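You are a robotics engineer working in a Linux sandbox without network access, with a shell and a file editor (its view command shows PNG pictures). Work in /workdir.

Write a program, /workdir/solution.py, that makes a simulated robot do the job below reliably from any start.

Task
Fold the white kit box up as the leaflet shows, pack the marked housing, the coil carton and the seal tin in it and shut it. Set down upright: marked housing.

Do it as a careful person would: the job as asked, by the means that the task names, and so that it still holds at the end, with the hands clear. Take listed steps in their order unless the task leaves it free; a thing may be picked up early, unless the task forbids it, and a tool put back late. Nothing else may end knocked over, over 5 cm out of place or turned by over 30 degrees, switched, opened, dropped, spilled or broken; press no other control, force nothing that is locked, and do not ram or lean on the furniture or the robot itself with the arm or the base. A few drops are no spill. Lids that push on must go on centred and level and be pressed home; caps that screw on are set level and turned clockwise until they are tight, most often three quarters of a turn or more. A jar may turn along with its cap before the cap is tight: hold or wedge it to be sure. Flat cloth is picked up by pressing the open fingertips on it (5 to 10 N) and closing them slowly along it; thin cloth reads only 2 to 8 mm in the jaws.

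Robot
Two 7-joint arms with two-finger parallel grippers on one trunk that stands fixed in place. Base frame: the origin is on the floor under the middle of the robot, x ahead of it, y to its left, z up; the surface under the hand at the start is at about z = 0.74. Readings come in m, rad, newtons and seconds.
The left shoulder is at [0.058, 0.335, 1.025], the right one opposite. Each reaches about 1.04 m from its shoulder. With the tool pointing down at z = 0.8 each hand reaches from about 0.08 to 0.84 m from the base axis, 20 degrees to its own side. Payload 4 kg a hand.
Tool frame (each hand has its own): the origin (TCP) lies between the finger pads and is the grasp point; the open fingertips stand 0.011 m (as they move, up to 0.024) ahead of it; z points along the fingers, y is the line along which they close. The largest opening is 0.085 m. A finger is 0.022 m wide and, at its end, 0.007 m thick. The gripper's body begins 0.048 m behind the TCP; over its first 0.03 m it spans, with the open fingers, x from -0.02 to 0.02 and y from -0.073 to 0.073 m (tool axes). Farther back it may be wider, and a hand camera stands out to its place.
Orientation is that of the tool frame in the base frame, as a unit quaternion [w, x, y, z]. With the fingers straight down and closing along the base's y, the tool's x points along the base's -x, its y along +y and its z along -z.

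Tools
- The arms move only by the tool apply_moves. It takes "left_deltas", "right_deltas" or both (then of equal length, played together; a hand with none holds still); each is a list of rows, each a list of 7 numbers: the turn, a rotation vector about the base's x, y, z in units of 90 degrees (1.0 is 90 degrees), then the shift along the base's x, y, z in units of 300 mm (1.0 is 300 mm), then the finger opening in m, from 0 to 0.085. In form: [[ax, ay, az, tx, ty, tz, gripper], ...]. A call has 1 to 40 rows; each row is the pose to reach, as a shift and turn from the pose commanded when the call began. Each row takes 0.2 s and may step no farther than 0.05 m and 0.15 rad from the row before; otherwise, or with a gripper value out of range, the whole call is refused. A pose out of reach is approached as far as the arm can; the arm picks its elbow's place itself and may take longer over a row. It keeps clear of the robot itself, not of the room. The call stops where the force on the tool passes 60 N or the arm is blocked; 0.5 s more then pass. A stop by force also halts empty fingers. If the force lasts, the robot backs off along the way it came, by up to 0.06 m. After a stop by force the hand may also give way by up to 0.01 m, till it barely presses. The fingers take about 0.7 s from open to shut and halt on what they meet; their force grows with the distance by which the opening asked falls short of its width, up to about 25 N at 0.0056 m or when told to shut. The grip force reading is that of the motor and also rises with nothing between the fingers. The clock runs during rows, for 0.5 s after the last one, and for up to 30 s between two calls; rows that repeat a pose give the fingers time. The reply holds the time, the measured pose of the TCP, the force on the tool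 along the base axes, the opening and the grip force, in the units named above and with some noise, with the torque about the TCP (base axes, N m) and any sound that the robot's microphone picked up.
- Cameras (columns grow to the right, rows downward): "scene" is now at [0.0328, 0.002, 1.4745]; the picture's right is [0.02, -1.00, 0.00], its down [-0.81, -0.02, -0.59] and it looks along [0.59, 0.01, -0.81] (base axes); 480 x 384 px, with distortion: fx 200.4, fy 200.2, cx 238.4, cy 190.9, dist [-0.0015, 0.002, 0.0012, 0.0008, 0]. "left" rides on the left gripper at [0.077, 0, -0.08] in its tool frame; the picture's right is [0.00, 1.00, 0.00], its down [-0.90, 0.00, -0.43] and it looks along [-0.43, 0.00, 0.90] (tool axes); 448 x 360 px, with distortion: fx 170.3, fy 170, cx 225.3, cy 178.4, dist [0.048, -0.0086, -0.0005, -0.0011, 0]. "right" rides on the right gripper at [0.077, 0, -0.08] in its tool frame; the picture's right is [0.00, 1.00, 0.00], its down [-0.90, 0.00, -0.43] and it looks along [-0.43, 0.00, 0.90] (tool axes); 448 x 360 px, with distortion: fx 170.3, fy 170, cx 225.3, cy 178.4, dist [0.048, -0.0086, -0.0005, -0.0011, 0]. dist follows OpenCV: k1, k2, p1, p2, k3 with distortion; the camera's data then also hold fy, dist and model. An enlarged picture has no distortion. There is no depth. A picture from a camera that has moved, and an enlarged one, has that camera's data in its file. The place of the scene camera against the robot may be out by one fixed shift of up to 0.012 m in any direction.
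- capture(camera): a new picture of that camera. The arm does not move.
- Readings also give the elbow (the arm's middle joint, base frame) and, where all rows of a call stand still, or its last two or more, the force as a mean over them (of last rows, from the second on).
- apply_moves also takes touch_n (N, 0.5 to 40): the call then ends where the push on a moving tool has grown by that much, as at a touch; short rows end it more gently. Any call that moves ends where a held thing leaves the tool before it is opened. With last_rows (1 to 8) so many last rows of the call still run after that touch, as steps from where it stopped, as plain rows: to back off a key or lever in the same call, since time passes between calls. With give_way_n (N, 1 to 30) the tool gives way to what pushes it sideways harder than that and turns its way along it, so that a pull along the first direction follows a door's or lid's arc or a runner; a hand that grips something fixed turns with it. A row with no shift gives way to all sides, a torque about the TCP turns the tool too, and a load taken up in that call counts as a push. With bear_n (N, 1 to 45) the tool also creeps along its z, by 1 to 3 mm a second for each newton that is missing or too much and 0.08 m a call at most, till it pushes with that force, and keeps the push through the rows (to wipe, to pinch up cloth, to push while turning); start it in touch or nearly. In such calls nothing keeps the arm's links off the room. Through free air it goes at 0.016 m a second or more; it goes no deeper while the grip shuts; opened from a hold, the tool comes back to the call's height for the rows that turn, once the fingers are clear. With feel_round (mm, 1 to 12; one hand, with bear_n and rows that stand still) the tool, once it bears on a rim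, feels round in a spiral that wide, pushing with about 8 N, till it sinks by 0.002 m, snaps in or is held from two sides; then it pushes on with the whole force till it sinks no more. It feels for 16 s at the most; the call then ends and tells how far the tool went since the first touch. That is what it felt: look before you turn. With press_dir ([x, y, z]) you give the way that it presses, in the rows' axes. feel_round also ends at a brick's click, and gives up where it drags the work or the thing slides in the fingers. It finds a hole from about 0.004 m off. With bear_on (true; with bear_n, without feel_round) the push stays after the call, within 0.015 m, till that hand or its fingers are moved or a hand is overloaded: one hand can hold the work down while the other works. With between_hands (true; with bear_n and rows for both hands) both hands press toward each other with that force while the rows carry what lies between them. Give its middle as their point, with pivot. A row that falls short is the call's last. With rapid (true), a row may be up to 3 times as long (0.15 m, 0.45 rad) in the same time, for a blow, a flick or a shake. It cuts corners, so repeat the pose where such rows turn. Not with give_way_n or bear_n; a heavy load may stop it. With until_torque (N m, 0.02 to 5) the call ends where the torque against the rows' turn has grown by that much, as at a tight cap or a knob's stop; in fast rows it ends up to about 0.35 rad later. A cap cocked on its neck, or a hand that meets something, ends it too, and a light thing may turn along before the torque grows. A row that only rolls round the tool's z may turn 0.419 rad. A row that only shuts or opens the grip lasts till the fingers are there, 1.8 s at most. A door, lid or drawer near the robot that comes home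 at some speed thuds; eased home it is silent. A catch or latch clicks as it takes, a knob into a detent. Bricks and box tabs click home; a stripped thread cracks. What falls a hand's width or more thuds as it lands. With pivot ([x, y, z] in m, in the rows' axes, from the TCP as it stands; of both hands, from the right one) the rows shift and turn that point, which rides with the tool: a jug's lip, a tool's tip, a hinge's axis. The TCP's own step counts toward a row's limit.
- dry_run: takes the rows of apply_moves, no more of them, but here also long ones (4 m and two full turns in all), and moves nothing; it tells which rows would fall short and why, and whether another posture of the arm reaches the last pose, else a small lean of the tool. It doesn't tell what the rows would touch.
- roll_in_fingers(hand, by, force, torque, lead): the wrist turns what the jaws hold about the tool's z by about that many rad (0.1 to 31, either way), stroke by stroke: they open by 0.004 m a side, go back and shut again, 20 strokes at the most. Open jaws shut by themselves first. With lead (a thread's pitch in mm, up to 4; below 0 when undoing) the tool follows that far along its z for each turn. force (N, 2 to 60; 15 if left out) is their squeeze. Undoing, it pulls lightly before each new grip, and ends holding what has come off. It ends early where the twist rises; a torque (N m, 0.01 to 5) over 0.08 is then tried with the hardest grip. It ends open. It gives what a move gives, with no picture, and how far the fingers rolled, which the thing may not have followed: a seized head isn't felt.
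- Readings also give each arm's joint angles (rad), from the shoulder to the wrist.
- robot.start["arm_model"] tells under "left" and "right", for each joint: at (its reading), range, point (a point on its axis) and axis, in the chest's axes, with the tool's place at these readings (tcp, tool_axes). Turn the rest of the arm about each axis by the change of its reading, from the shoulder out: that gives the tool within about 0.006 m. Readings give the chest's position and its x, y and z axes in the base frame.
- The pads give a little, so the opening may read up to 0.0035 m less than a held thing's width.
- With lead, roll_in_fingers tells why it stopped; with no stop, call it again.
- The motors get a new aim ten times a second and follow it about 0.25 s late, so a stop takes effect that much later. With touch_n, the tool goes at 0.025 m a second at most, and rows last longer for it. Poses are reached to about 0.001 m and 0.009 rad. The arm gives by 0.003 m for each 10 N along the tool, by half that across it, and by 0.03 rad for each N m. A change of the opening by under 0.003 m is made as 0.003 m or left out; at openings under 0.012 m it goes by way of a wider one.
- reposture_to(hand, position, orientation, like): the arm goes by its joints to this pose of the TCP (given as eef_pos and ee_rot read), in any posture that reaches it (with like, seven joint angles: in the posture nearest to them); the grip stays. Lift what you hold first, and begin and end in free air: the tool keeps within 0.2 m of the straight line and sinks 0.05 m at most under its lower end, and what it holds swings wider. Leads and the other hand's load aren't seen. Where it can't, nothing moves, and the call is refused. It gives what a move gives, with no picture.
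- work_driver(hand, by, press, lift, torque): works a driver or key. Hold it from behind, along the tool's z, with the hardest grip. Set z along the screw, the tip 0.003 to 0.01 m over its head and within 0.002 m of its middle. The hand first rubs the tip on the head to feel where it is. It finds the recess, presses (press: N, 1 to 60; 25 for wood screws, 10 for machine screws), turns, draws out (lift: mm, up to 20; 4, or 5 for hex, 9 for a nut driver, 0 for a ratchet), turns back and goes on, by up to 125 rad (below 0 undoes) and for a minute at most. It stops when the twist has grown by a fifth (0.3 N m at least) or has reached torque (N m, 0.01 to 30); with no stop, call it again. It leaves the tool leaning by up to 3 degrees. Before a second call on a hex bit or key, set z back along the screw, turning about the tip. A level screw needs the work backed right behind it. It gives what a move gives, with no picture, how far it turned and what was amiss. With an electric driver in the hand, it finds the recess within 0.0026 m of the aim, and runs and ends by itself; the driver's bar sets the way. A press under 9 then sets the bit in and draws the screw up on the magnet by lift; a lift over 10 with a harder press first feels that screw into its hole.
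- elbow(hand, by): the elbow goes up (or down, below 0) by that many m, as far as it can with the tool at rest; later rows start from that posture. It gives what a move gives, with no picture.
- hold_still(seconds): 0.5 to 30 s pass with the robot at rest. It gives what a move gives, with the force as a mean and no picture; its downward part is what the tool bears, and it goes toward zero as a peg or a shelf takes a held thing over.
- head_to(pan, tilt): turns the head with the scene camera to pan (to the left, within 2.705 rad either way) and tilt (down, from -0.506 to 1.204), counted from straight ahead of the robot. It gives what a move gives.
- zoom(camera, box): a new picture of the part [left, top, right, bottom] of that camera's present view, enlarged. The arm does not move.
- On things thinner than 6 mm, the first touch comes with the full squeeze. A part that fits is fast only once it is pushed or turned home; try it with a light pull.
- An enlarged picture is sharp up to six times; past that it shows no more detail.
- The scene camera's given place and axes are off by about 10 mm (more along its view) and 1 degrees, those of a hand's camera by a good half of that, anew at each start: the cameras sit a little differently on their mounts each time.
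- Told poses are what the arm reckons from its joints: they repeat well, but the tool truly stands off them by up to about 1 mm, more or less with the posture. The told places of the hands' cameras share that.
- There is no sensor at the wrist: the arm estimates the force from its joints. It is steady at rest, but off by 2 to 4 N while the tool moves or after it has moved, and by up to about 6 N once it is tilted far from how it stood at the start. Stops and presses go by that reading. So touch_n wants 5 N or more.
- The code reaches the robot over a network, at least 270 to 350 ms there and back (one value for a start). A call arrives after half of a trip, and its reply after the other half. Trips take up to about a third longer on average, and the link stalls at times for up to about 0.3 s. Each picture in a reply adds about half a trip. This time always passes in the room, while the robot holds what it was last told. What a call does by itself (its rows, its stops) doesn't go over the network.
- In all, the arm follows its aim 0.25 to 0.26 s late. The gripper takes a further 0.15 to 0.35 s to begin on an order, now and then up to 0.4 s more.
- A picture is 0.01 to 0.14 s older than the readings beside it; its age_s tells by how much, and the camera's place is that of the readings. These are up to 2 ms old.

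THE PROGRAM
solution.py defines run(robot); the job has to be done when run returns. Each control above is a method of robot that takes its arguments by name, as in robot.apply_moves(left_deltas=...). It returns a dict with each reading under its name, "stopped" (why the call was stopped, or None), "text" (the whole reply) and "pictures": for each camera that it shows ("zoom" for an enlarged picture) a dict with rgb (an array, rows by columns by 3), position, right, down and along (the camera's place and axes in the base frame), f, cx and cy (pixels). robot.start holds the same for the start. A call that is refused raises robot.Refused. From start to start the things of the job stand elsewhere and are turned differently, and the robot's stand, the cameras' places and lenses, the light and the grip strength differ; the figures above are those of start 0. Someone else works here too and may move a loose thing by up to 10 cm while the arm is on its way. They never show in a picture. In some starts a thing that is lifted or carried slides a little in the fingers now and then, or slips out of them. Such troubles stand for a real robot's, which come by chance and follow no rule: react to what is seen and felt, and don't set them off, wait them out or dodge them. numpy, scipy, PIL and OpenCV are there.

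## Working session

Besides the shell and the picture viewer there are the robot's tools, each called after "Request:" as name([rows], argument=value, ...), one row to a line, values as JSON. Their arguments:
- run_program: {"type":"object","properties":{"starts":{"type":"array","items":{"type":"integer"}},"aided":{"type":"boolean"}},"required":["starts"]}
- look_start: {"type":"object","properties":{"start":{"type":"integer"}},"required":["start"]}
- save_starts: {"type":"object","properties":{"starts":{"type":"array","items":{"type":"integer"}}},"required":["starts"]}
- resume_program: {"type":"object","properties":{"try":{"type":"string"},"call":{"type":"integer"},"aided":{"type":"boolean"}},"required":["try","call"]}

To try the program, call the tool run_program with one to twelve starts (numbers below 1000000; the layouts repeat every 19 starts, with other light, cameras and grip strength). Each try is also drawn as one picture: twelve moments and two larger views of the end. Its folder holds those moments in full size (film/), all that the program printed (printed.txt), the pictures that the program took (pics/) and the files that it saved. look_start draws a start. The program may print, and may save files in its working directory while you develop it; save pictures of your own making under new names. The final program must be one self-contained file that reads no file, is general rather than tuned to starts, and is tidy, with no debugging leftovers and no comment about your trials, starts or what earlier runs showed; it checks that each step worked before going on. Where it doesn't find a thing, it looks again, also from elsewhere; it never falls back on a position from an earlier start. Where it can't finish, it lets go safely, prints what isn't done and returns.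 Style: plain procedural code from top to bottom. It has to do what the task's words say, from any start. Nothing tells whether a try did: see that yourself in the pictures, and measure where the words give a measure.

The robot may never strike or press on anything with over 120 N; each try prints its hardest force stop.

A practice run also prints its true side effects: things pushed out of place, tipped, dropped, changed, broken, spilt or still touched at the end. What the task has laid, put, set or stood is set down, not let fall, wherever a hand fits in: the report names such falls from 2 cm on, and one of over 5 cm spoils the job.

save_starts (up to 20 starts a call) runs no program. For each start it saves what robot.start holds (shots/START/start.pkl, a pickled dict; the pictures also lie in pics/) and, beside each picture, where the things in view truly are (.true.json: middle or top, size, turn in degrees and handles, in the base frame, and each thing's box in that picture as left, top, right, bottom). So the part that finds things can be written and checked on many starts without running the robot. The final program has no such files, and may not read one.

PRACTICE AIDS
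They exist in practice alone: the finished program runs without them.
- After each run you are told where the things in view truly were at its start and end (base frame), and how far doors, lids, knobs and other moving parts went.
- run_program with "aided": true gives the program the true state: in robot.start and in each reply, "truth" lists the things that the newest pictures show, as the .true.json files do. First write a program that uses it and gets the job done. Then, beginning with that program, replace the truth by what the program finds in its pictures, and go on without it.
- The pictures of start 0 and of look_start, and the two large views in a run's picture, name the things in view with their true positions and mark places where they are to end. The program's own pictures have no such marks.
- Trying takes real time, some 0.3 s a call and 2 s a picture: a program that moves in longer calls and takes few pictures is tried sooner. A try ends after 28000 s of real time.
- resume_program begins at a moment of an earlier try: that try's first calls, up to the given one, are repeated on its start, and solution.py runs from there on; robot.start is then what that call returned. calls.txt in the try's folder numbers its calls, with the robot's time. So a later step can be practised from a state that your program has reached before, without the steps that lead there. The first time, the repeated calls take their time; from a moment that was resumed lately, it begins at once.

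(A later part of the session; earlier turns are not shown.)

View /workdir/pics/a.png

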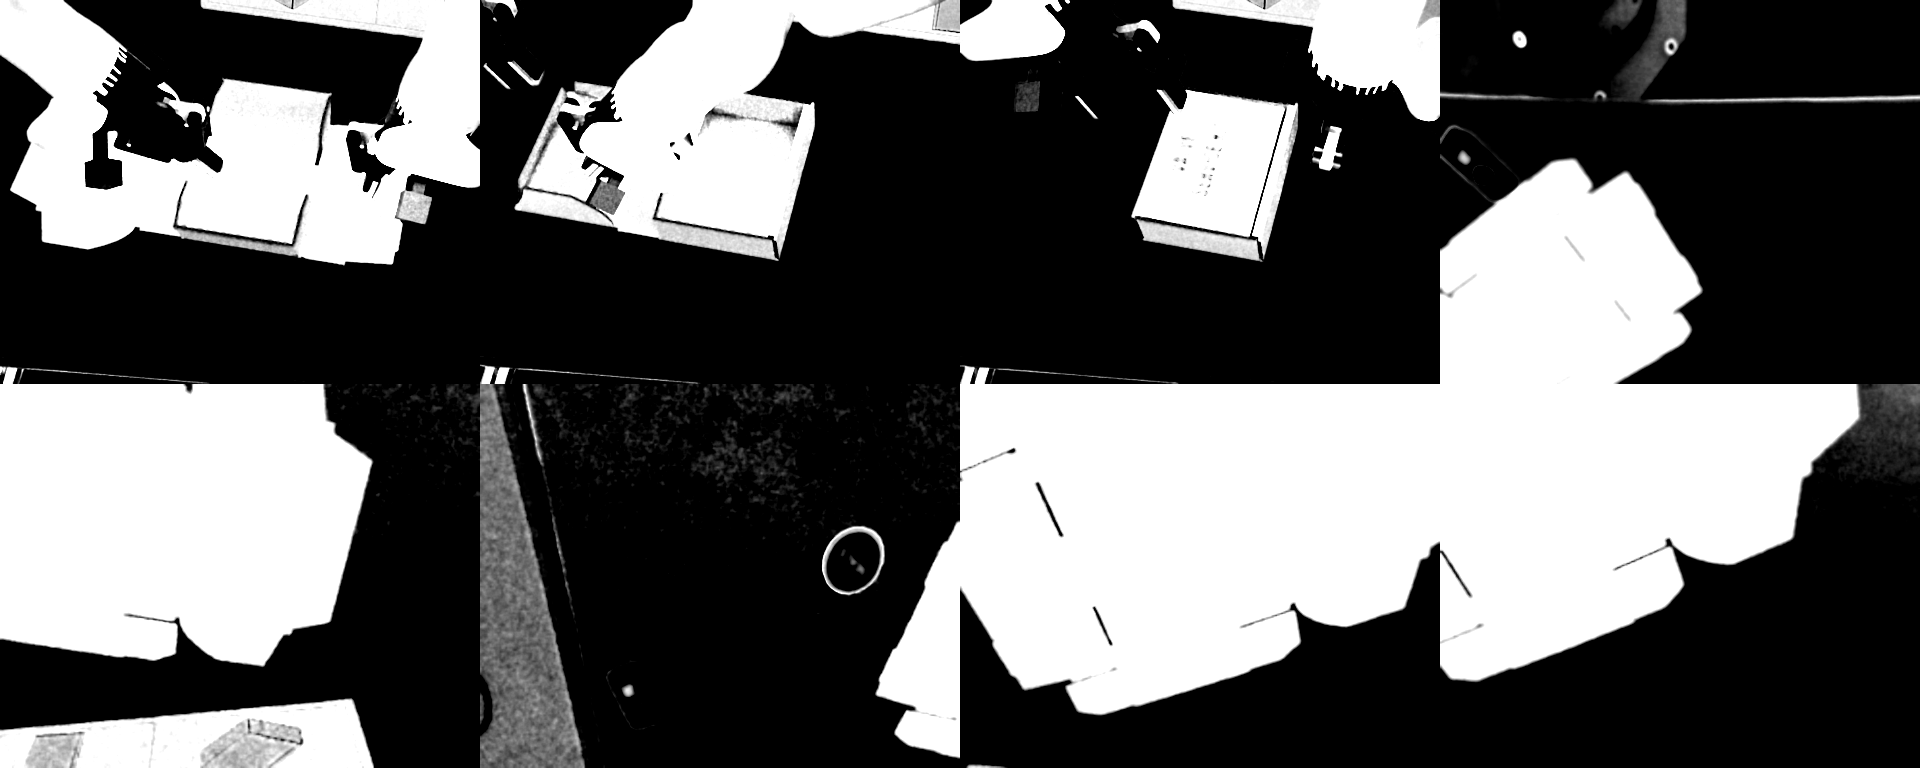

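```bash
cd /workdir; ls; ls dev; cat dev/lib.py
```

```text
dev
geo.py
pics
runs
shots
solution.py
start0
e1.py
e2.py
e3.py
e4.py
e5.py
e6.py
k1.py
last.sh
layout.py
lib.py
mk.py
rect.py
steps.py
steps2.py
steps2_lidok.py
top.py
w1.py
import numpy as np, cv2
from scipy.spatial.transform import Rotation as Rot
np.set_printoptions(precision=4, suppress=True, linewidth=200)
S = {}
HANDS = ('left', 'right')
def quat(q): return Rot.from_quat([q[1], q[2], q[3], q[0]])
def meas(h): return np.array(S['r'][h + '_eef_pos']), quat(S['r'][h + '_ee_rot'])
def sync(hands=HANDS):
    for h in hands:
        p, R = meas(h)
        S[h] = [p, R, S[h][2] if h in S else min(0.085, max(0, S['r'][h + '_gripper_width']))]
def init(robot):
    S.clear(); S['robot'] = robot; S['r'] = robot.start; sync(); S['model'] = robot.start['arm_model']; S['chest'] = np.array(robot.start['chest position']); S['tool'] = {h: np.array(S['model'][h]['tool_axes']).T for h in HANDS}; resume()
RESUME = None
CMD = {}
def keep():
    import json
    CMD['%.1f' % S['r']['t']] = {h: [list(map(float, S[h][0])), list(map(float, S[h][1].as_quat())), float(S[h][2])] for h in HANDS}
    json.dump(CMD, open('cmd.json', 'w'))
def resume():
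    if RESUME:
        for h in HANDS: S[h] = [np.array(RESUME[h][0]), Rot.from_quat(RESUME[h][1]), RESUME[h][2]]
def rows_for(paths, step, turn):
    n = max(len(p) for p in paths.values())
    out = {h: [] for h in paths}
    cur = {h: tuple(S[h]) for h in paths}
    for i in range(n):
        nxt = {h: paths[h][min(i, len(paths[h]) - 1)] for h in paths}
        k = 1
        for h in paths:
            k = max(k, int(np.ceil(np.linalg.norm(nxt[h][0] - cur[h][0]) / step - 1e-9)), int(np.ceil((nxt[h][1] * cur[h][1].inv()).magnitude() / turn - 1e-9)))
        for h in paths:
            w = (nxt[h][1] * cur[h][1].inv()).as_rotvec()
            for j in range(1, k + 1):
                out[h].append((cur[h][0] + (nxt[h][0] - cur[h][0]) * j / k, Rot.from_rotvec(w * j / k) * cur[h][1], nxt[h][2]))
        cur = nxt
    return out
def move(step=0.035, turn=0.13, **kw):
    paths = {h: kw.pop(h) for h in HANDS if h in kw}
    paths = {h: (p if isinstance(p, list) else [p]) for h, p in paths.items()}
    rows = rows_for(paths, step, turn)
    n = len(next(iter(rows.values())))
    i = 0
    while i < n:
        j = i + 1
        while j < min(n, i + 40) and all((rows[h][j][1] * S[h][1].inv()).magnitude() < 2.8 for h in rows): j += 1
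        args = {h + '_deltas': [[float(v) for v in np.r_[(R * S[h][1].inv()).as_rotvec() / (np.pi / 2), (p - S[h][0]) / 0.3, g]] for p, R, g in rows[h][i:j]] for h in rows}
        r = S['r'] = S['robot'].apply_moves(**args, **kw)
        for h in rows: S[h] = list(rows[h][j - 1])
        note(r)
        if r['stopped'] or any('out of reach' in k for k in r):
            sync(HANDS if r['stopped'] else rows.keys())
            keep()
            if not r['stopped'] and not S.get('lax'): raise RuntimeError('reach')
            return r
        keep()
        i = j
    return r
def down(yaw):
    return Rot.from_euler('z', yaw, degrees=True) * Rot.from_euler('y', 180, degrees=True)
def V(*a): return np.array(a, float)
def project(p, P):
    d = np.asarray(P) - p['position']
    return np.stack([p['cx'] + p['f'] * (d @ p['right']) / (d @ p['along']), p['cy'] + p.get('fy', p['f']) * (d @ p['down']) / (d @ p['along'])], -1)
def zoom_at(cam, P, half, ref=None):
    ref = ref or S['robot'].capture(camera=cam)['pictures'][cam]
    u, v = project(ref, P)
    H, W = ref['rgb'].shape[:2]
    hv = half * H / W
    u = min(max(u, half), W - half); v = min(max(v, hv), H - hv)
    r = S['robot'].zoom(camera=cam, box=[int(u - half), int(v - hv), int(u + half), int(v + hv)])
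    return r
LOG = []
def log(*a):
    LOG.append(' '.join(str(x) for x in a))
    open('log.txt', 'w').write('\n'.join(LOG) + '\n')
CAM = Rot.from_euler('y', 25.5, degrees=True)
def cam_at(P, R, g=0.085): return (np.array(P) - R.apply([0.077, 0, -0.08]), R, g)
# ---- box frame helpers (mm, z from the table) ----
def set_box(x, y, yaw, z=0.74):
    S['Bp'] = V(x, y, z); S['BR'] = Rot.from_euler('z', yaw, degrees=True)
def W(p): return S['Bp'] + S['BR'].apply(np.asarray(p, float) / 1000)
def Bx(P): return S['BR'].inv().apply(np.asarray(P) - S['Bp']) * 1000
def tipoff(g): return 0.0097 + np.sqrt(0.0575 ** 2 - (g / 2 - 0.0055) ** 2) - 0.044
def ori(yaw, lean=0, to=0):
    """tool down, turned by yaw, its body leaning by lean degrees toward the azimuth to (box frame)"""
    a = np.radians(to)
    return Rot.from_rotvec(np.radians(lean) * V(-np.sin(a), np.cos(a), 0)) * down(yaw)
def pose(p, R, g=0.0, off=(0, 0, 0)):
    """the point off (mm, tool axes, from the middle of the fingertips) goes to p (mm, box frame); g in mm"""
    Rw = S['BR'] * R
    return (W(p) - Rw.apply(np.array(off) / 1000 + V(0, 0, tipoff(g / 1000))), Rw, g / 1000)
def tip(h, off=(0, 0, 0)):
    p, R = meas(h)
    return Bx(p + R.apply(np.array(off) / 1000 + V(0, 0, tipoff(max(0, min(0.085, S['r'][h + '_gripper_width']))))))
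def force(h): return S['BR'].inv().apply(S['r'][h + '_wrist_force'])
SHORT = {'left side': 'Ls', 'right side': 'Rs', 'left front ear': 'LFe', 'right front ear': 'RFe', 'left back ear': 'LBe', 'right back ear': 'RBe', 'front wall': 'F', 'wall top': 'T', 'inner wall': 'I', 'back wall': 'B', 'lid': 'Lid', 'lid flap': 'Fl', 'left lid wing': 'Lw', 'right lid wing': 'Rw'}
def state(tag='', r=None):
    r = r or S['r']; a = {}; b = ''
    for t in r.get('truth', []):
        if 'moves' in t and t['name'][14:] in SHORT: a[SHORT[t['name'][14:]]] = t['now']
        if t['name'] == 'white kit box': b = 'box %d,%d,%d %.0f' % (*np.round(Bx(t['centre'])), t['yaw']) + (' tilt%s' % t['tilt'] if t['tilt'] else '')
    f = lambda v: ','.join('%.1f' % x for x in v)
    log('%s | t%.0f' % (tag, S['r']['t']), ' '.join('%s=%.0f' % (k, a[k]) for k in SHORT.values() if k in a and abs(a[k]) > 0.6), b,
        '| L', f(tip('left')), 'F' + ','.join('%.0f' % x for x in force('left')), 'g%.1f' % (S['r']['left_gripper_width'] * 1000), 'R', f(tip('right')), 'F' + ','.join('%.0f' % x for x in force('right')), 'g%.1f' % (S['r']['right_gripper_width'] * 1000), (S['r']['stopped'] or '')[:60])
    return a
def snap(p=(0, 0, 20), half=45, cam='scene'):
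    if cam != 'scene' or 'ref' not in S: ref = S['robot'].capture(camera=cam)['pictures'][cam]
    else: ref = S['ref']
    if cam == 'scene': S['ref'] = ref
    return zoom_at(cam, W(p), half, ref)
PIV = {'left side': (-81.5, 0), 'right side': (81.5, 0), 'front wall': (0, -61.5), 'back wall': (0, 61.5)}
def true_box(r=None):
    T = (r or S['r'])['truth']
    for t in T:
        if t['name'] == 'white kit box': c = V(*t['centre'][:2]); yaw = t['yaw']
    ys = [yaw]
    for t in T:
        n = t['name'][14:]
        if n in PIV:
            a = np.degrees(np.arctan2(t['pivot'][1] - c[1], t['pivot'][0] - c[0]) - np.arctan2(PIV[n][1], PIV[n][0]))
            ys.append(yaw + (a - yaw + 180) % 360 - 180)
    set_box(c[0], c[1], np.mean(ys))
def wait(s): S['r'] = S['robot'].hold_still(seconds=s)
def cs(a): return np.cos(np.radians(a)), np.sin(np.radians(a))
def up(h, dz=60):
    return (S[h][0] + V(0, 0, dz / 1000), S[h][1], S[h][2])
def hold(n=2): return move(left=[tuple(S['left'])] * n)

def note(r):
    for l in r['text'].split('\n'):
        k = l.split(':')[0]
        if l.strip() and k not in r: log('   NOTE', l[:420])
    for k in r:
        if k not in robot_keys() and 'mean force' not in k: log('   KEY', k, str(r[k])[:300])
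def robot_keys(): return set(S['robot'].start) | {'truth', "left joints allow a turn about the tool's z of", "right joints allow a turn about the tool's z of"}
def fk(h, q):
    m = S['model'][h]
    R = np.eye(3); t = np.zeros(3); P = []; A = []
    for p, a, d in zip(np.array(m['point']), np.array(m['axis']), np.asarray(q) - m['at']):
        P.append(R @ p + t); A.append(R @ a)
        Q = Rot.from_rotvec(a / np.linalg.norm(a) * d).as_matrix()
        t = t + R @ (p - Q @ p); R = R @ Q
    c = S['chest']
    return R @ m['tcp'] + t + c, Rot.from_matrix(R @ S['tool'][h]), np.array(P) + c, np.array(A)
def ik(h, p, R, q, swivel=35):
    """joint angles near q that reach the pose, the elbow swung outward by swivel degrees"""
    q = np.array(q, float); sg = 1 if h == 'left' else -1
    def err(q):
        t, Rt, P, A = fk(h, q)
        n = P[5] - P[1]; n /= np.linalg.norm(n)
        o = sg * np.cross([0, 0, 1], n); o /= np.linalg.norm(o)
        u = sg * np.cross(n, o); e = P[3] - P[1]
        return np.r_[p - t, 0.3 * (R * Rt.inv()).as_rotvec(), 0.1 * (np.radians(swivel) - np.arctan2(e @ o, e @ u))]
    for _ in range(40):
        e = err(q)
        if np.abs(e).max() < 2e-4: break
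        J = np.array([(e - err(q + d)) / 1e-5 for d in np.eye(7) * 1e-5]).T
        d = J.T @ np.linalg.solve(J @ J.T + 1e-4 * np.eye(7), e)
        q += d * min(1, 0.5 / np.abs(d).max())
    return (q + np.pi) % (2 * np.pi) - np.pi, np.linalg.norm(e[:6])
```

```bash
cd /workdir; cat dev/steps2_lidok.py; cat dev/mk.py; cat dev/w1.py; cat dev/last.sh
```

```text
def shift(h, d):
    return (S[h][0] + S['BR'].apply(V(*d)) / 1000, S[h][1], S[h][2])
def press(h, p, R, want=30, z0=3):
    move(**{h: [pose((p[0], p[1], z0 + 14), R), pose((p[0], p[1], z0 + 6), R)]})
    f0 = force(h)[2]
    move(**{h: [pose((p[0], p[1], z0 + zz), R) for zz in (1, -3, -7, -7)]})
    f = force(h)[2] - f0; d = tip(h)[2] - (z0 - 7)
    k = np.clip(f / max(d, 1), 1.1, 3.5)
    move(**{h: [shift(h, (0, 0, -np.clip((want - f) / k, -5, 17)))] * 2}, step=0.005)
    log('press', h, 'f0 %.1f f %.1f d %.1f k %.2f -> %.1f' % (f0, f, d, k, force(h)[2] - f0))
def side_finger(hx, y, sx):
    def fin(u, z, t=0):
        return pose((sx * (hx + u), y, z), ori(0, t, 90 - 90 * sx), 0, (11 * sx, 0, 0))
    return fin
def break_crease(h, o, fin, R, out, pre=12, top=40, t=0, z0=-2, tag=''):
    c, s = cs(out)
    move(**{h: [fin(R + 5, 12, t)]})
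    move(**{h: [fin(R + 3, z0, t)] * 2}, step=0.006)
    def arc(a): return fin(R * cs(a)[0] - pre, z0 + R * cs(a)[1], t)
    back = tuple(S[o])
    move(**{h: [arc(0)] * 2, o: shift(o, (c * pre * .55, s * pre * .55, 0))}, step=0.004); state(tag + ' push')
    move(**{h: [arc(a) for a in np.linspace(5, top, 8)]}, step=0.006); state(tag + ' arc')
    move(**{h: [fin(R + 7, R * cs(top)[1] - 3, t), fin(R + 7, 4, t)], o: back}, step=0.01); state(tag + ' rel')
def fold_over(h, fin, R, amax, dwell, tag='', t0=8, lean=0, z0=3):
    r = R - 10
    def arc(a):
        c, s = cs(a); return fin(r * c + 1.5 * s, 1.5 + r * s - 1.5 * c, max(lean, t0 - max(0, a - 45) / 2))
    move(**{h: [fin(R, z0, t0)] + [arc(a) for a in np.linspace(15, amax, 12)]}, step=0.012); state(tag + ' over')
    wait(dwell); state(tag + ' held')
    move(**{h: [arc(a) for a in np.linspace(amax, 70, 5)[1:]]}, step=0.02)
    move(**{h: up(h, 40)}); state(tag + ' rest')
def sides():
    RR = ori(0, 35, -90)
    move(right=pose((0, -42, 80), RR), left=side_finger(81.5, 25, -1)(47, 80, 3))
    press('right', (0, -42), RR)
    for sx in (-1, 1):
        true_box()
        fin = side_finger(81.5, 25, sx)
        move(left=fin(47, 70, 3))
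        break_crease('left', 'right', fin, 41.8, 90 - 90 * sx, tag='side')
        true_box()
        fold_over('left', fin, 41.8, 142, 7, 'side')
def finger_at(hinge, out, yaw, g):
    """poses for the outer finger's inner tip edge at u (outward from the hinge), z"""
    c, s = cs(out)
    side = np.sign(down(yaw).apply([0, 1, 0]) @ V(c, s, 0))
    def fin(u, z, t=0, g=g):
        return pose((hinge[0] + c * u, hinge[1] + s * u, z), ori(yaw, t, out), g, (0, side * g / 2, 0))
    return fin
def ear(h, sx, sy, amax, dwell=3, lean=12, r=36, z=10):
    """closed fingers sweep the ear round its upright hinge"""
    R = ori(0, lean, 90 * sy)
    def at(a, z=z):
        c, s = cs(a)
        e = V(-sx * s, sy * c); n = V(sx * c, sy * s)
        p = V(sx * 84, sy * 58.3) + e * r + n * (1.5 + 11 * abs(c) + 8 * abs(s))
        return pose((p[0], p[1], z), R)
    move(**{h: [at(-25, 75), at(-25)]})
    move(**{h: [at(a) for a in np.linspace(0, amax, 11)]}, step=0.015); state('ear over')
    wait(dwell); state('ear held')
    move(**{h: [at(a) for a in np.linspace(amax, 75, 4)[1:]] + [at(75, 75)]}, step=0.025); state('ear rest')
def ears():
    for sx in (1, -1):
        true_box(); ear('left', sx, 1, 155)
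    RL = ori(0, 35, 90)
    true_box()
    move(right=pose((0, -80, 90), ori(0, 20, -90)), left=pose((0, 45, 80), RL))
    press('left', (0, 42), RL)
    for sx in (1, -1):
        true_box(); ear('right', sx, -1, 155)
def front_lift():
    true_box()
    fin = finger_at((0, -61.5), -90, 0, 60)
    R = 89.5
    move(right=[fin(R + 8, 70, 12), fin(R + 8, 12, 12)])
    move(right=[fin(R + 4, 0, 12)] * 2, step=0.006); state('front down')
    back = tuple(S['left']); pre = 10
    def arc(a): return fin(R * cs(a)[0] - pre, R * cs(a)[1], 12)
    move(right=[arc(0)] * 2, left=shift('left', (0, -pre * .55, 0)), step=0.004); state('front push')
    move(right=[arc(a) for a in (3, 6, 9, 12, 15, 18)], step=0.006); state('front arc')
    move(right=[fin(u, z, t) for u, z, t in ((68, 33, 14), (60, 37, 16), (50, 40, 18), (44, 40, 20))], step=0.006); state('front curl')
    move(right=[fin(70, 35, 25), fin(95, 20, 35), fin(80, 7, 40)], left=back, step=0.02); state('front rel')
    move(right=[fin(56, 7, 40)], step=0.008); state('front seat')
    for A in ((12, 20, 28), (36, 44, 52), (60, 70, 80), (90,)):
        move(right=[fin(52 * cs(a)[0] + 1, 52 * cs(a)[1], 40 - a / 9) for a in A], step=0.008); state('front up')
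    snap(half=60)
    move(right=[fin(20, 50, 30), fin(50, 45, 30), fin(110, 25, 35)], step=0.02); state('front rel')
def roll():
    true_box()
    def lead(u, z, t, g): return pose((0, -61.5 - u, z), ori(0, t, -90), g, (0, g / 2, 0))
    def trail(u, z, t, g): return pose((0, -61.5 - u, z), ori(0, t, -90), g, (0, -g / 2, 0))
    move(right=[lead(72, 54, 38, 60)] * 2); state('roll ready')
    for u, z in ((40, 56), (20, 60), (5, 61), (-10, 61)):
        move(right=[lead(u, z, 38, 60)], step=0.008); state('roll %d' % u)
    tuck()
def tuck(x=-45):
    def lead(u, z, t, g): return pose((x, -61.5 - u, z), ori(0, t, -90), g, (0, g / 2, 0))
    def trail(u, z, t, g): return pose((x, -61.5 - u, z), ori(0, t, -90), g, (0, -g / 2, 0))
    move(right=[lead(-10, 61, 38, g) for g in (55, 50, 45, 42, 42)]); state('narrow')
    move(right=[trail(2, 36, 38, 42)], step=0.005); state('upright')
    for z, t, g in ((33, 25, 40), (29, 12, 36), (24, 0, 31), (17, 0, 23), (12, 0, 16), (9, 0, 9)):
        move(right=[trail(1.5, z, t, S['right'][2] * 1000), trail(1.5, z, t, g), trail(1.5, z, t, g)], step=0.005); state('down %d' % z)
    move(right=[pose((x, -58.1, 9), ori(0), 0)] * 4); state('pinch')
def click(x=-45):
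    R = ori(0, 40, 90)
    for z in (4, -2, -8):
        move(right=[pose((x, -58.1, z), ori(0), 0)] * 2); state('drag %d' % z)
    move(left=[pose((0, 42, 40), R), pose((50, 20, 75), R), pose((52, -58, 68), R)]); state('over')
    for z in (48, 42, 36, 30):
        move(left=[pose((52, -58, z), R)] * 2); state('top %d' % z)
    p = S['right'][0]
    move(right=[pose((x, -58.1, 6), ori(0), 0)] * 2); state('ease')
    move(left=[pose((52, -56, 70), R), pose((40, 20, 90), R)], step=0.02); state('off')
    move(right=[pose((x, -58.1, 8), ori(0), 30)] * 4); state('open')
def wings(amax=175, dwell=6):
    RR = ori(0, 35, -90)
    true_box()
    move(right=up('right', 90), left=pose((0, 150, 110), ori(0, 15, 90)))
    move(right=pose((0, 100, 100), RR), left=pose((-120, 180, 90), ori(0)))
    move(right=pose((0, 126, 50), RR))
    press('right', (0, 126), RR)
    for sx in (-1, 1):
        true_box()
        out = 90 - 90 * sx
        def fin(u, z, t=0, lean=0):
            return pose((sx * (77.3 + u), 182, z), Rot.from_euler('x', -lean, degrees=True) * ori(0, t, out), 0, (11 * sx, 0, 0))
        move(left=fin(40, 70))
        break_crease('left', 'right', fin, 34, out, z0=-2 if sx > 0 else 0, top=45, tag='wing')
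        true_box()
        r = 25
        def arc(a):
            c, s = cs(a); return fin(r * c + 1.5 * s, 1.5 + r * s - 1.5 * c, max(0, 8 - max(0, a - 45) / 2), min(10, max(0, a - 45) / 5))
        move(left=[fin(34, 3, 8)] + [arc(a) for a in np.linspace(15, amax, 12)], step=0.012); state('wing over')
        wait(dwell); state('wing held')
        move(left=[arc(a) for a in np.linspace(amax, amax * 0.45, 5)[1:]], step=0.02)
        move(left=up('left', 45)); state('wing rest')
def flap(amax=175, dwell=6):
    RR = ori(0, 35, -90)
    true_box()
    fin = finger_at((20, 217.8), 90, 0, 24)
    move(right=pose((-25, 155, 30), RR), left=fin(40, 70, 12))
    press('right', (-25, 158), RR)
    true_box()
    break_crease('left', 'right', fin, 34, 90, t=12, z0=0, top=45, tag='flap')
    true_box()
    r = 25
    def arc(a):
        c, s = cs(a); return fin(r * c + 1.5 * s, 1.5 + r * s - 1.5 * c, 22)
    move(left=[fin(34, 4, 22)] + [arc(a) for a in np.linspace(15, amax, 12)], step=0.012); state('flap over')
    wait(dwell); state('flap held')
    move(left=[arc(a) for a in np.linspace(amax, amax * 0.45, 5)[1:]], step=0.02)
    move(left=up('left', 60)); state('flap rest')
def lid_pt(B, L, s, f=None, h=0):
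    """outer face of the lid (or of the flap) as y, z"""
    p = V(61.5, 1.5) + 43.1 * V(*cs(B)) + s * V(*cs(B + L))
    a = B + L
    if f is not None: a += f; p = p + h * V(*cs(a))
    return p + 1.5 * V(*cs(a - 90))
def lid_up(tilt=33):
    RR = ori(90, 22, -90)
    true_box()
    fin = finger_at((0, 61.5), 90, 0, 60)
    R = 157.8
    move(right=up('right', 90), left=fin(R + 35, 90, tilt))
    move(right=pose((0, -61, 100), RR))
    press('right', (0, -61), RR, 26, 47)
    true_box()
    move(left=[fin(R + 35, 20, tilt), fin(R + 22, 6, tilt), fin(R + 5, 4.5, tilt), fin(R + 5, 4.5, tilt)], step=0.02); state('lid down')
    pre = 7
    def arc(a): return fin(R * cs(a)[0] - pre - a / 5, 4.5 + R * cs(a)[1], tilt)
    move(left=[arc(0)] * 2, step=0.004); state('lid push')
    for A in ((2, 4, 7, 10), (14, 18, 23)):
        move(left=[arc(a) for a in A], step=0.012); a = state('lid arc')
    if a.get('Lid', 0) < 10: raise RuntimeError('no lift')
    wait(2)
    move(left=[fin(R + 5, 55, tilt), fin(R + 40, 50, tilt), fin(R + 60, 110, 45)], step=0.02); state('lid rel')
    def lead(p, t=50, g=0): return pose((0, p[0], p[1]), ori(0, t, 90), g, (0, -g / 2 - 7, 0))
    move(left=[lead((R + 130, 110)), lead((R + 130, 60)), lead((R + 100, 16))]); state('lid ready')
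    move(left=[lead((61.5 + 148, 15))], step=0.012); state('lid under')
    for A in (((3, 22), (10, 25)), ((20, 25), (30, 25)), ((45, 25), (60, 25)), ((75, 25), (92, 25))):
        move(left=[lead(lid_pt(B, L, 104) - V(0, 9) * (B < 50)) for B, L in A], step=0.015); a = state('lid up %d' % A[-1][0])
    if a.get('B', 0) < 50: raise RuntimeError('no B')
    wait(4); state('held')
def lid_spread():
    def lead(p, t=50, g=0): return pose((0, p[0], p[1]), ori(0, t, 90), g, (0, -g / 2 - 7, 0))
    move(left=[lead(lid_pt(92, 28, 72), 45)], step=0.012); state('lid slide')
    p = lid_pt(92, 28, 72)
    move(left=[lead(p, 45, g) for g in (14, 26, 38, 50, 60, 70, 80, 80)]); state('opened')
def on_lid(L, t=None, s=72, gap=1.5):
    p = lid_pt(91, L - 1, s)
    if t is None: t = np.degrees(np.arccos((63 + gap - p[0]) / 80))
    return pose((0, p[0], p[1]), ori(0, t, 90), 80, (0, -40, 0))
def shut():
    true_box()
    def fin(y, z, t): return pose((0, y, z), ori(90, t, -90), 0, (-11, 0, 0))
    move(left=[on_lid(36, 50), on_lid(45, 48), on_lid(52, 44)], step=0.008); state('lid 52')
    move(right=[fin(-50, 62, 22)] * 2, step=0.01); state('lifted')
    move(right=[fin(-85, 64, 12)], step=0.02); state('out')
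    wait(2); state('creep')
    move(left=[on_lid(58, 40), on_lid(65)], step=0.006); state('lid low')
    snap((0, -30, 60), 50)
    for y, z in ((-72, 62), (-64, 55), (-56, 51), (-46, 50)):
        move(right=[fin(y, z, 10)], step=0.005); state('flap in %d' % y)
    for L in (72, 79):
        move(left=on_lid(L), step=0.005); state('flap down %d' % L)
    snap((0, -30, 60), 50)
    move(right=[fin(-60, 52, 10), fin(-100, 70, 10)], step=0.015); state('flap left')
    for L in (85, 90, 94):
        move(left=on_lid(L), step=0.004); a = state('home %d' % L)
        if force('left')[2] > 25: break
    wait(6); state('held')
    move(left=[shift('left', (0, 3, 4)), shift('left', (0, 6, 12))], step=0.004); state('eased')
    move(left=[shift('left', (0, 30, 70))], step=0.02); state('left off')
    wait(10); state('later')
#!/usr/bin/env python3
"""mk.py 'code of run' [run-number call]: builds solution.py for an experiment"""
import sys, glob, json
src = open('/workdir/dev/lib.py').read() + open('/workdir/dev/steps2.py').read()
if len(sys.argv) > 2:
    d = glob.glob('/workdir/runs/%03d_*' % int(sys.argv[2]))[0]
    t = [float(l.split()[1]) for l in open(d + '/calls.txt') if l.split()[0] == sys.argv[3]][0]
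    C = json.load(open(d + '/cmd.json'))
    k = max((k for k in C if float(k) <= t + 0.11), key=float)
    src += '\nRESUME = %r\n' % C[k]
    print(d, t, k)
src += '''
def run(robot):
    init(robot); true_box(); state('start')
    try:
        %s
    except RuntimeError as e: log('ERR', e)
    snap(half=60)
''' % sys.argv[1]
open('/workdir/solution.py', 'w').write(src)
import cv2,glob,numpy as np,pickle
def ramp(v,a,b): return np.clip((v-a)/(b-a),0,1)
def whiteness(rgb):
    im=cv2.GaussianBlur(rgb.astype(np.float32),(0,0),0.6)+1
    px=im[::3,::3].reshape(-1,3)
    warm=px[(px[:,0]>px[:,2]*1.1)&(px[:,0]>25)]
    k=warm[:,0]/warm[:,2]
    wood=np.median(warm[k>np.percentile(k,60)],0)
    br=px[(px.min(1)>1.9*wood[2])]
    card=np.median(br[br[:,1]>np.median(br[:,1])],0)
    rel=im/card; w=wood/card
    q=rel.min(2)/rel.max(2); q0=w.min()/w.max()
    return ramp(q,q0+0.25*(1-q0),q0+0.85*(1-q0))*ramp(rel.min(2),0.8*w.min(),1.2*w.min()), wood, card, q0
F=[sorted(glob.glob(f'runs/{r:03d}_start12/pics/*zoom.png'))[k] for r,k in ((20,-1),(27,-1),(35,-1))]
I=[cv2.imread(f)[...,::-1] for f in F]
for s,c in ((0,'left'),(2,'left'),(9,'right'),(17,'left'),(13,'left')):
    I.append(cv2.resize(pickle.load(open(f'shots/{s}/start.pkl','rb'))['pictures'][c]['rgb'][:200,100:348],(480,384)))
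O=[]
for i in I:
    w,*r=whiteness(i); print(r); O.append((w*255).astype('uint8'))
cv2.imwrite('pics/a.png',np.vstack([np.hstack(O[:4]),np.hstack(O[4:])]))
#!/bin/bash
# usage: last.sh [cols] : prints the log of the newest run and tiles its zooms
cd /workdir; d=$(ls -d runs/* | sort | tail -1); echo $d
cat $d/log.txt 2>/dev/null | sed -E "$2"; grep -v '^$' $d/printed.txt | tail -15 | cut -c1-300
python3 - "$d" "${1:-3}" <<'PY'
import cv2,numpy as np,glob,sys
F=sorted(glob.glob(sys.argv[1]+'/pics/*zoom.png')); c=int(sys.argv[2])
if F:
    I=[]
    for f in F[-12:]:
        x=cv2.resize(cv2.imread(f),(480,384)); x=(255*np.clip(x/np.percentile(x,99.5),0,1)**0.8).astype('uint8')
        cv2.putText(x,f.split('/')[-1][:3],(5,15),0,0.5,(0,255,255)); I.append(x)
    c=min(c,len(I))
    while len(I)%c: I.append(I[0]*0)
    cv2.imwrite('pics/z.png',np.vstack([np.hstack(I[i:i+c]) for i in range(0,len(I),c)]))
PY
```

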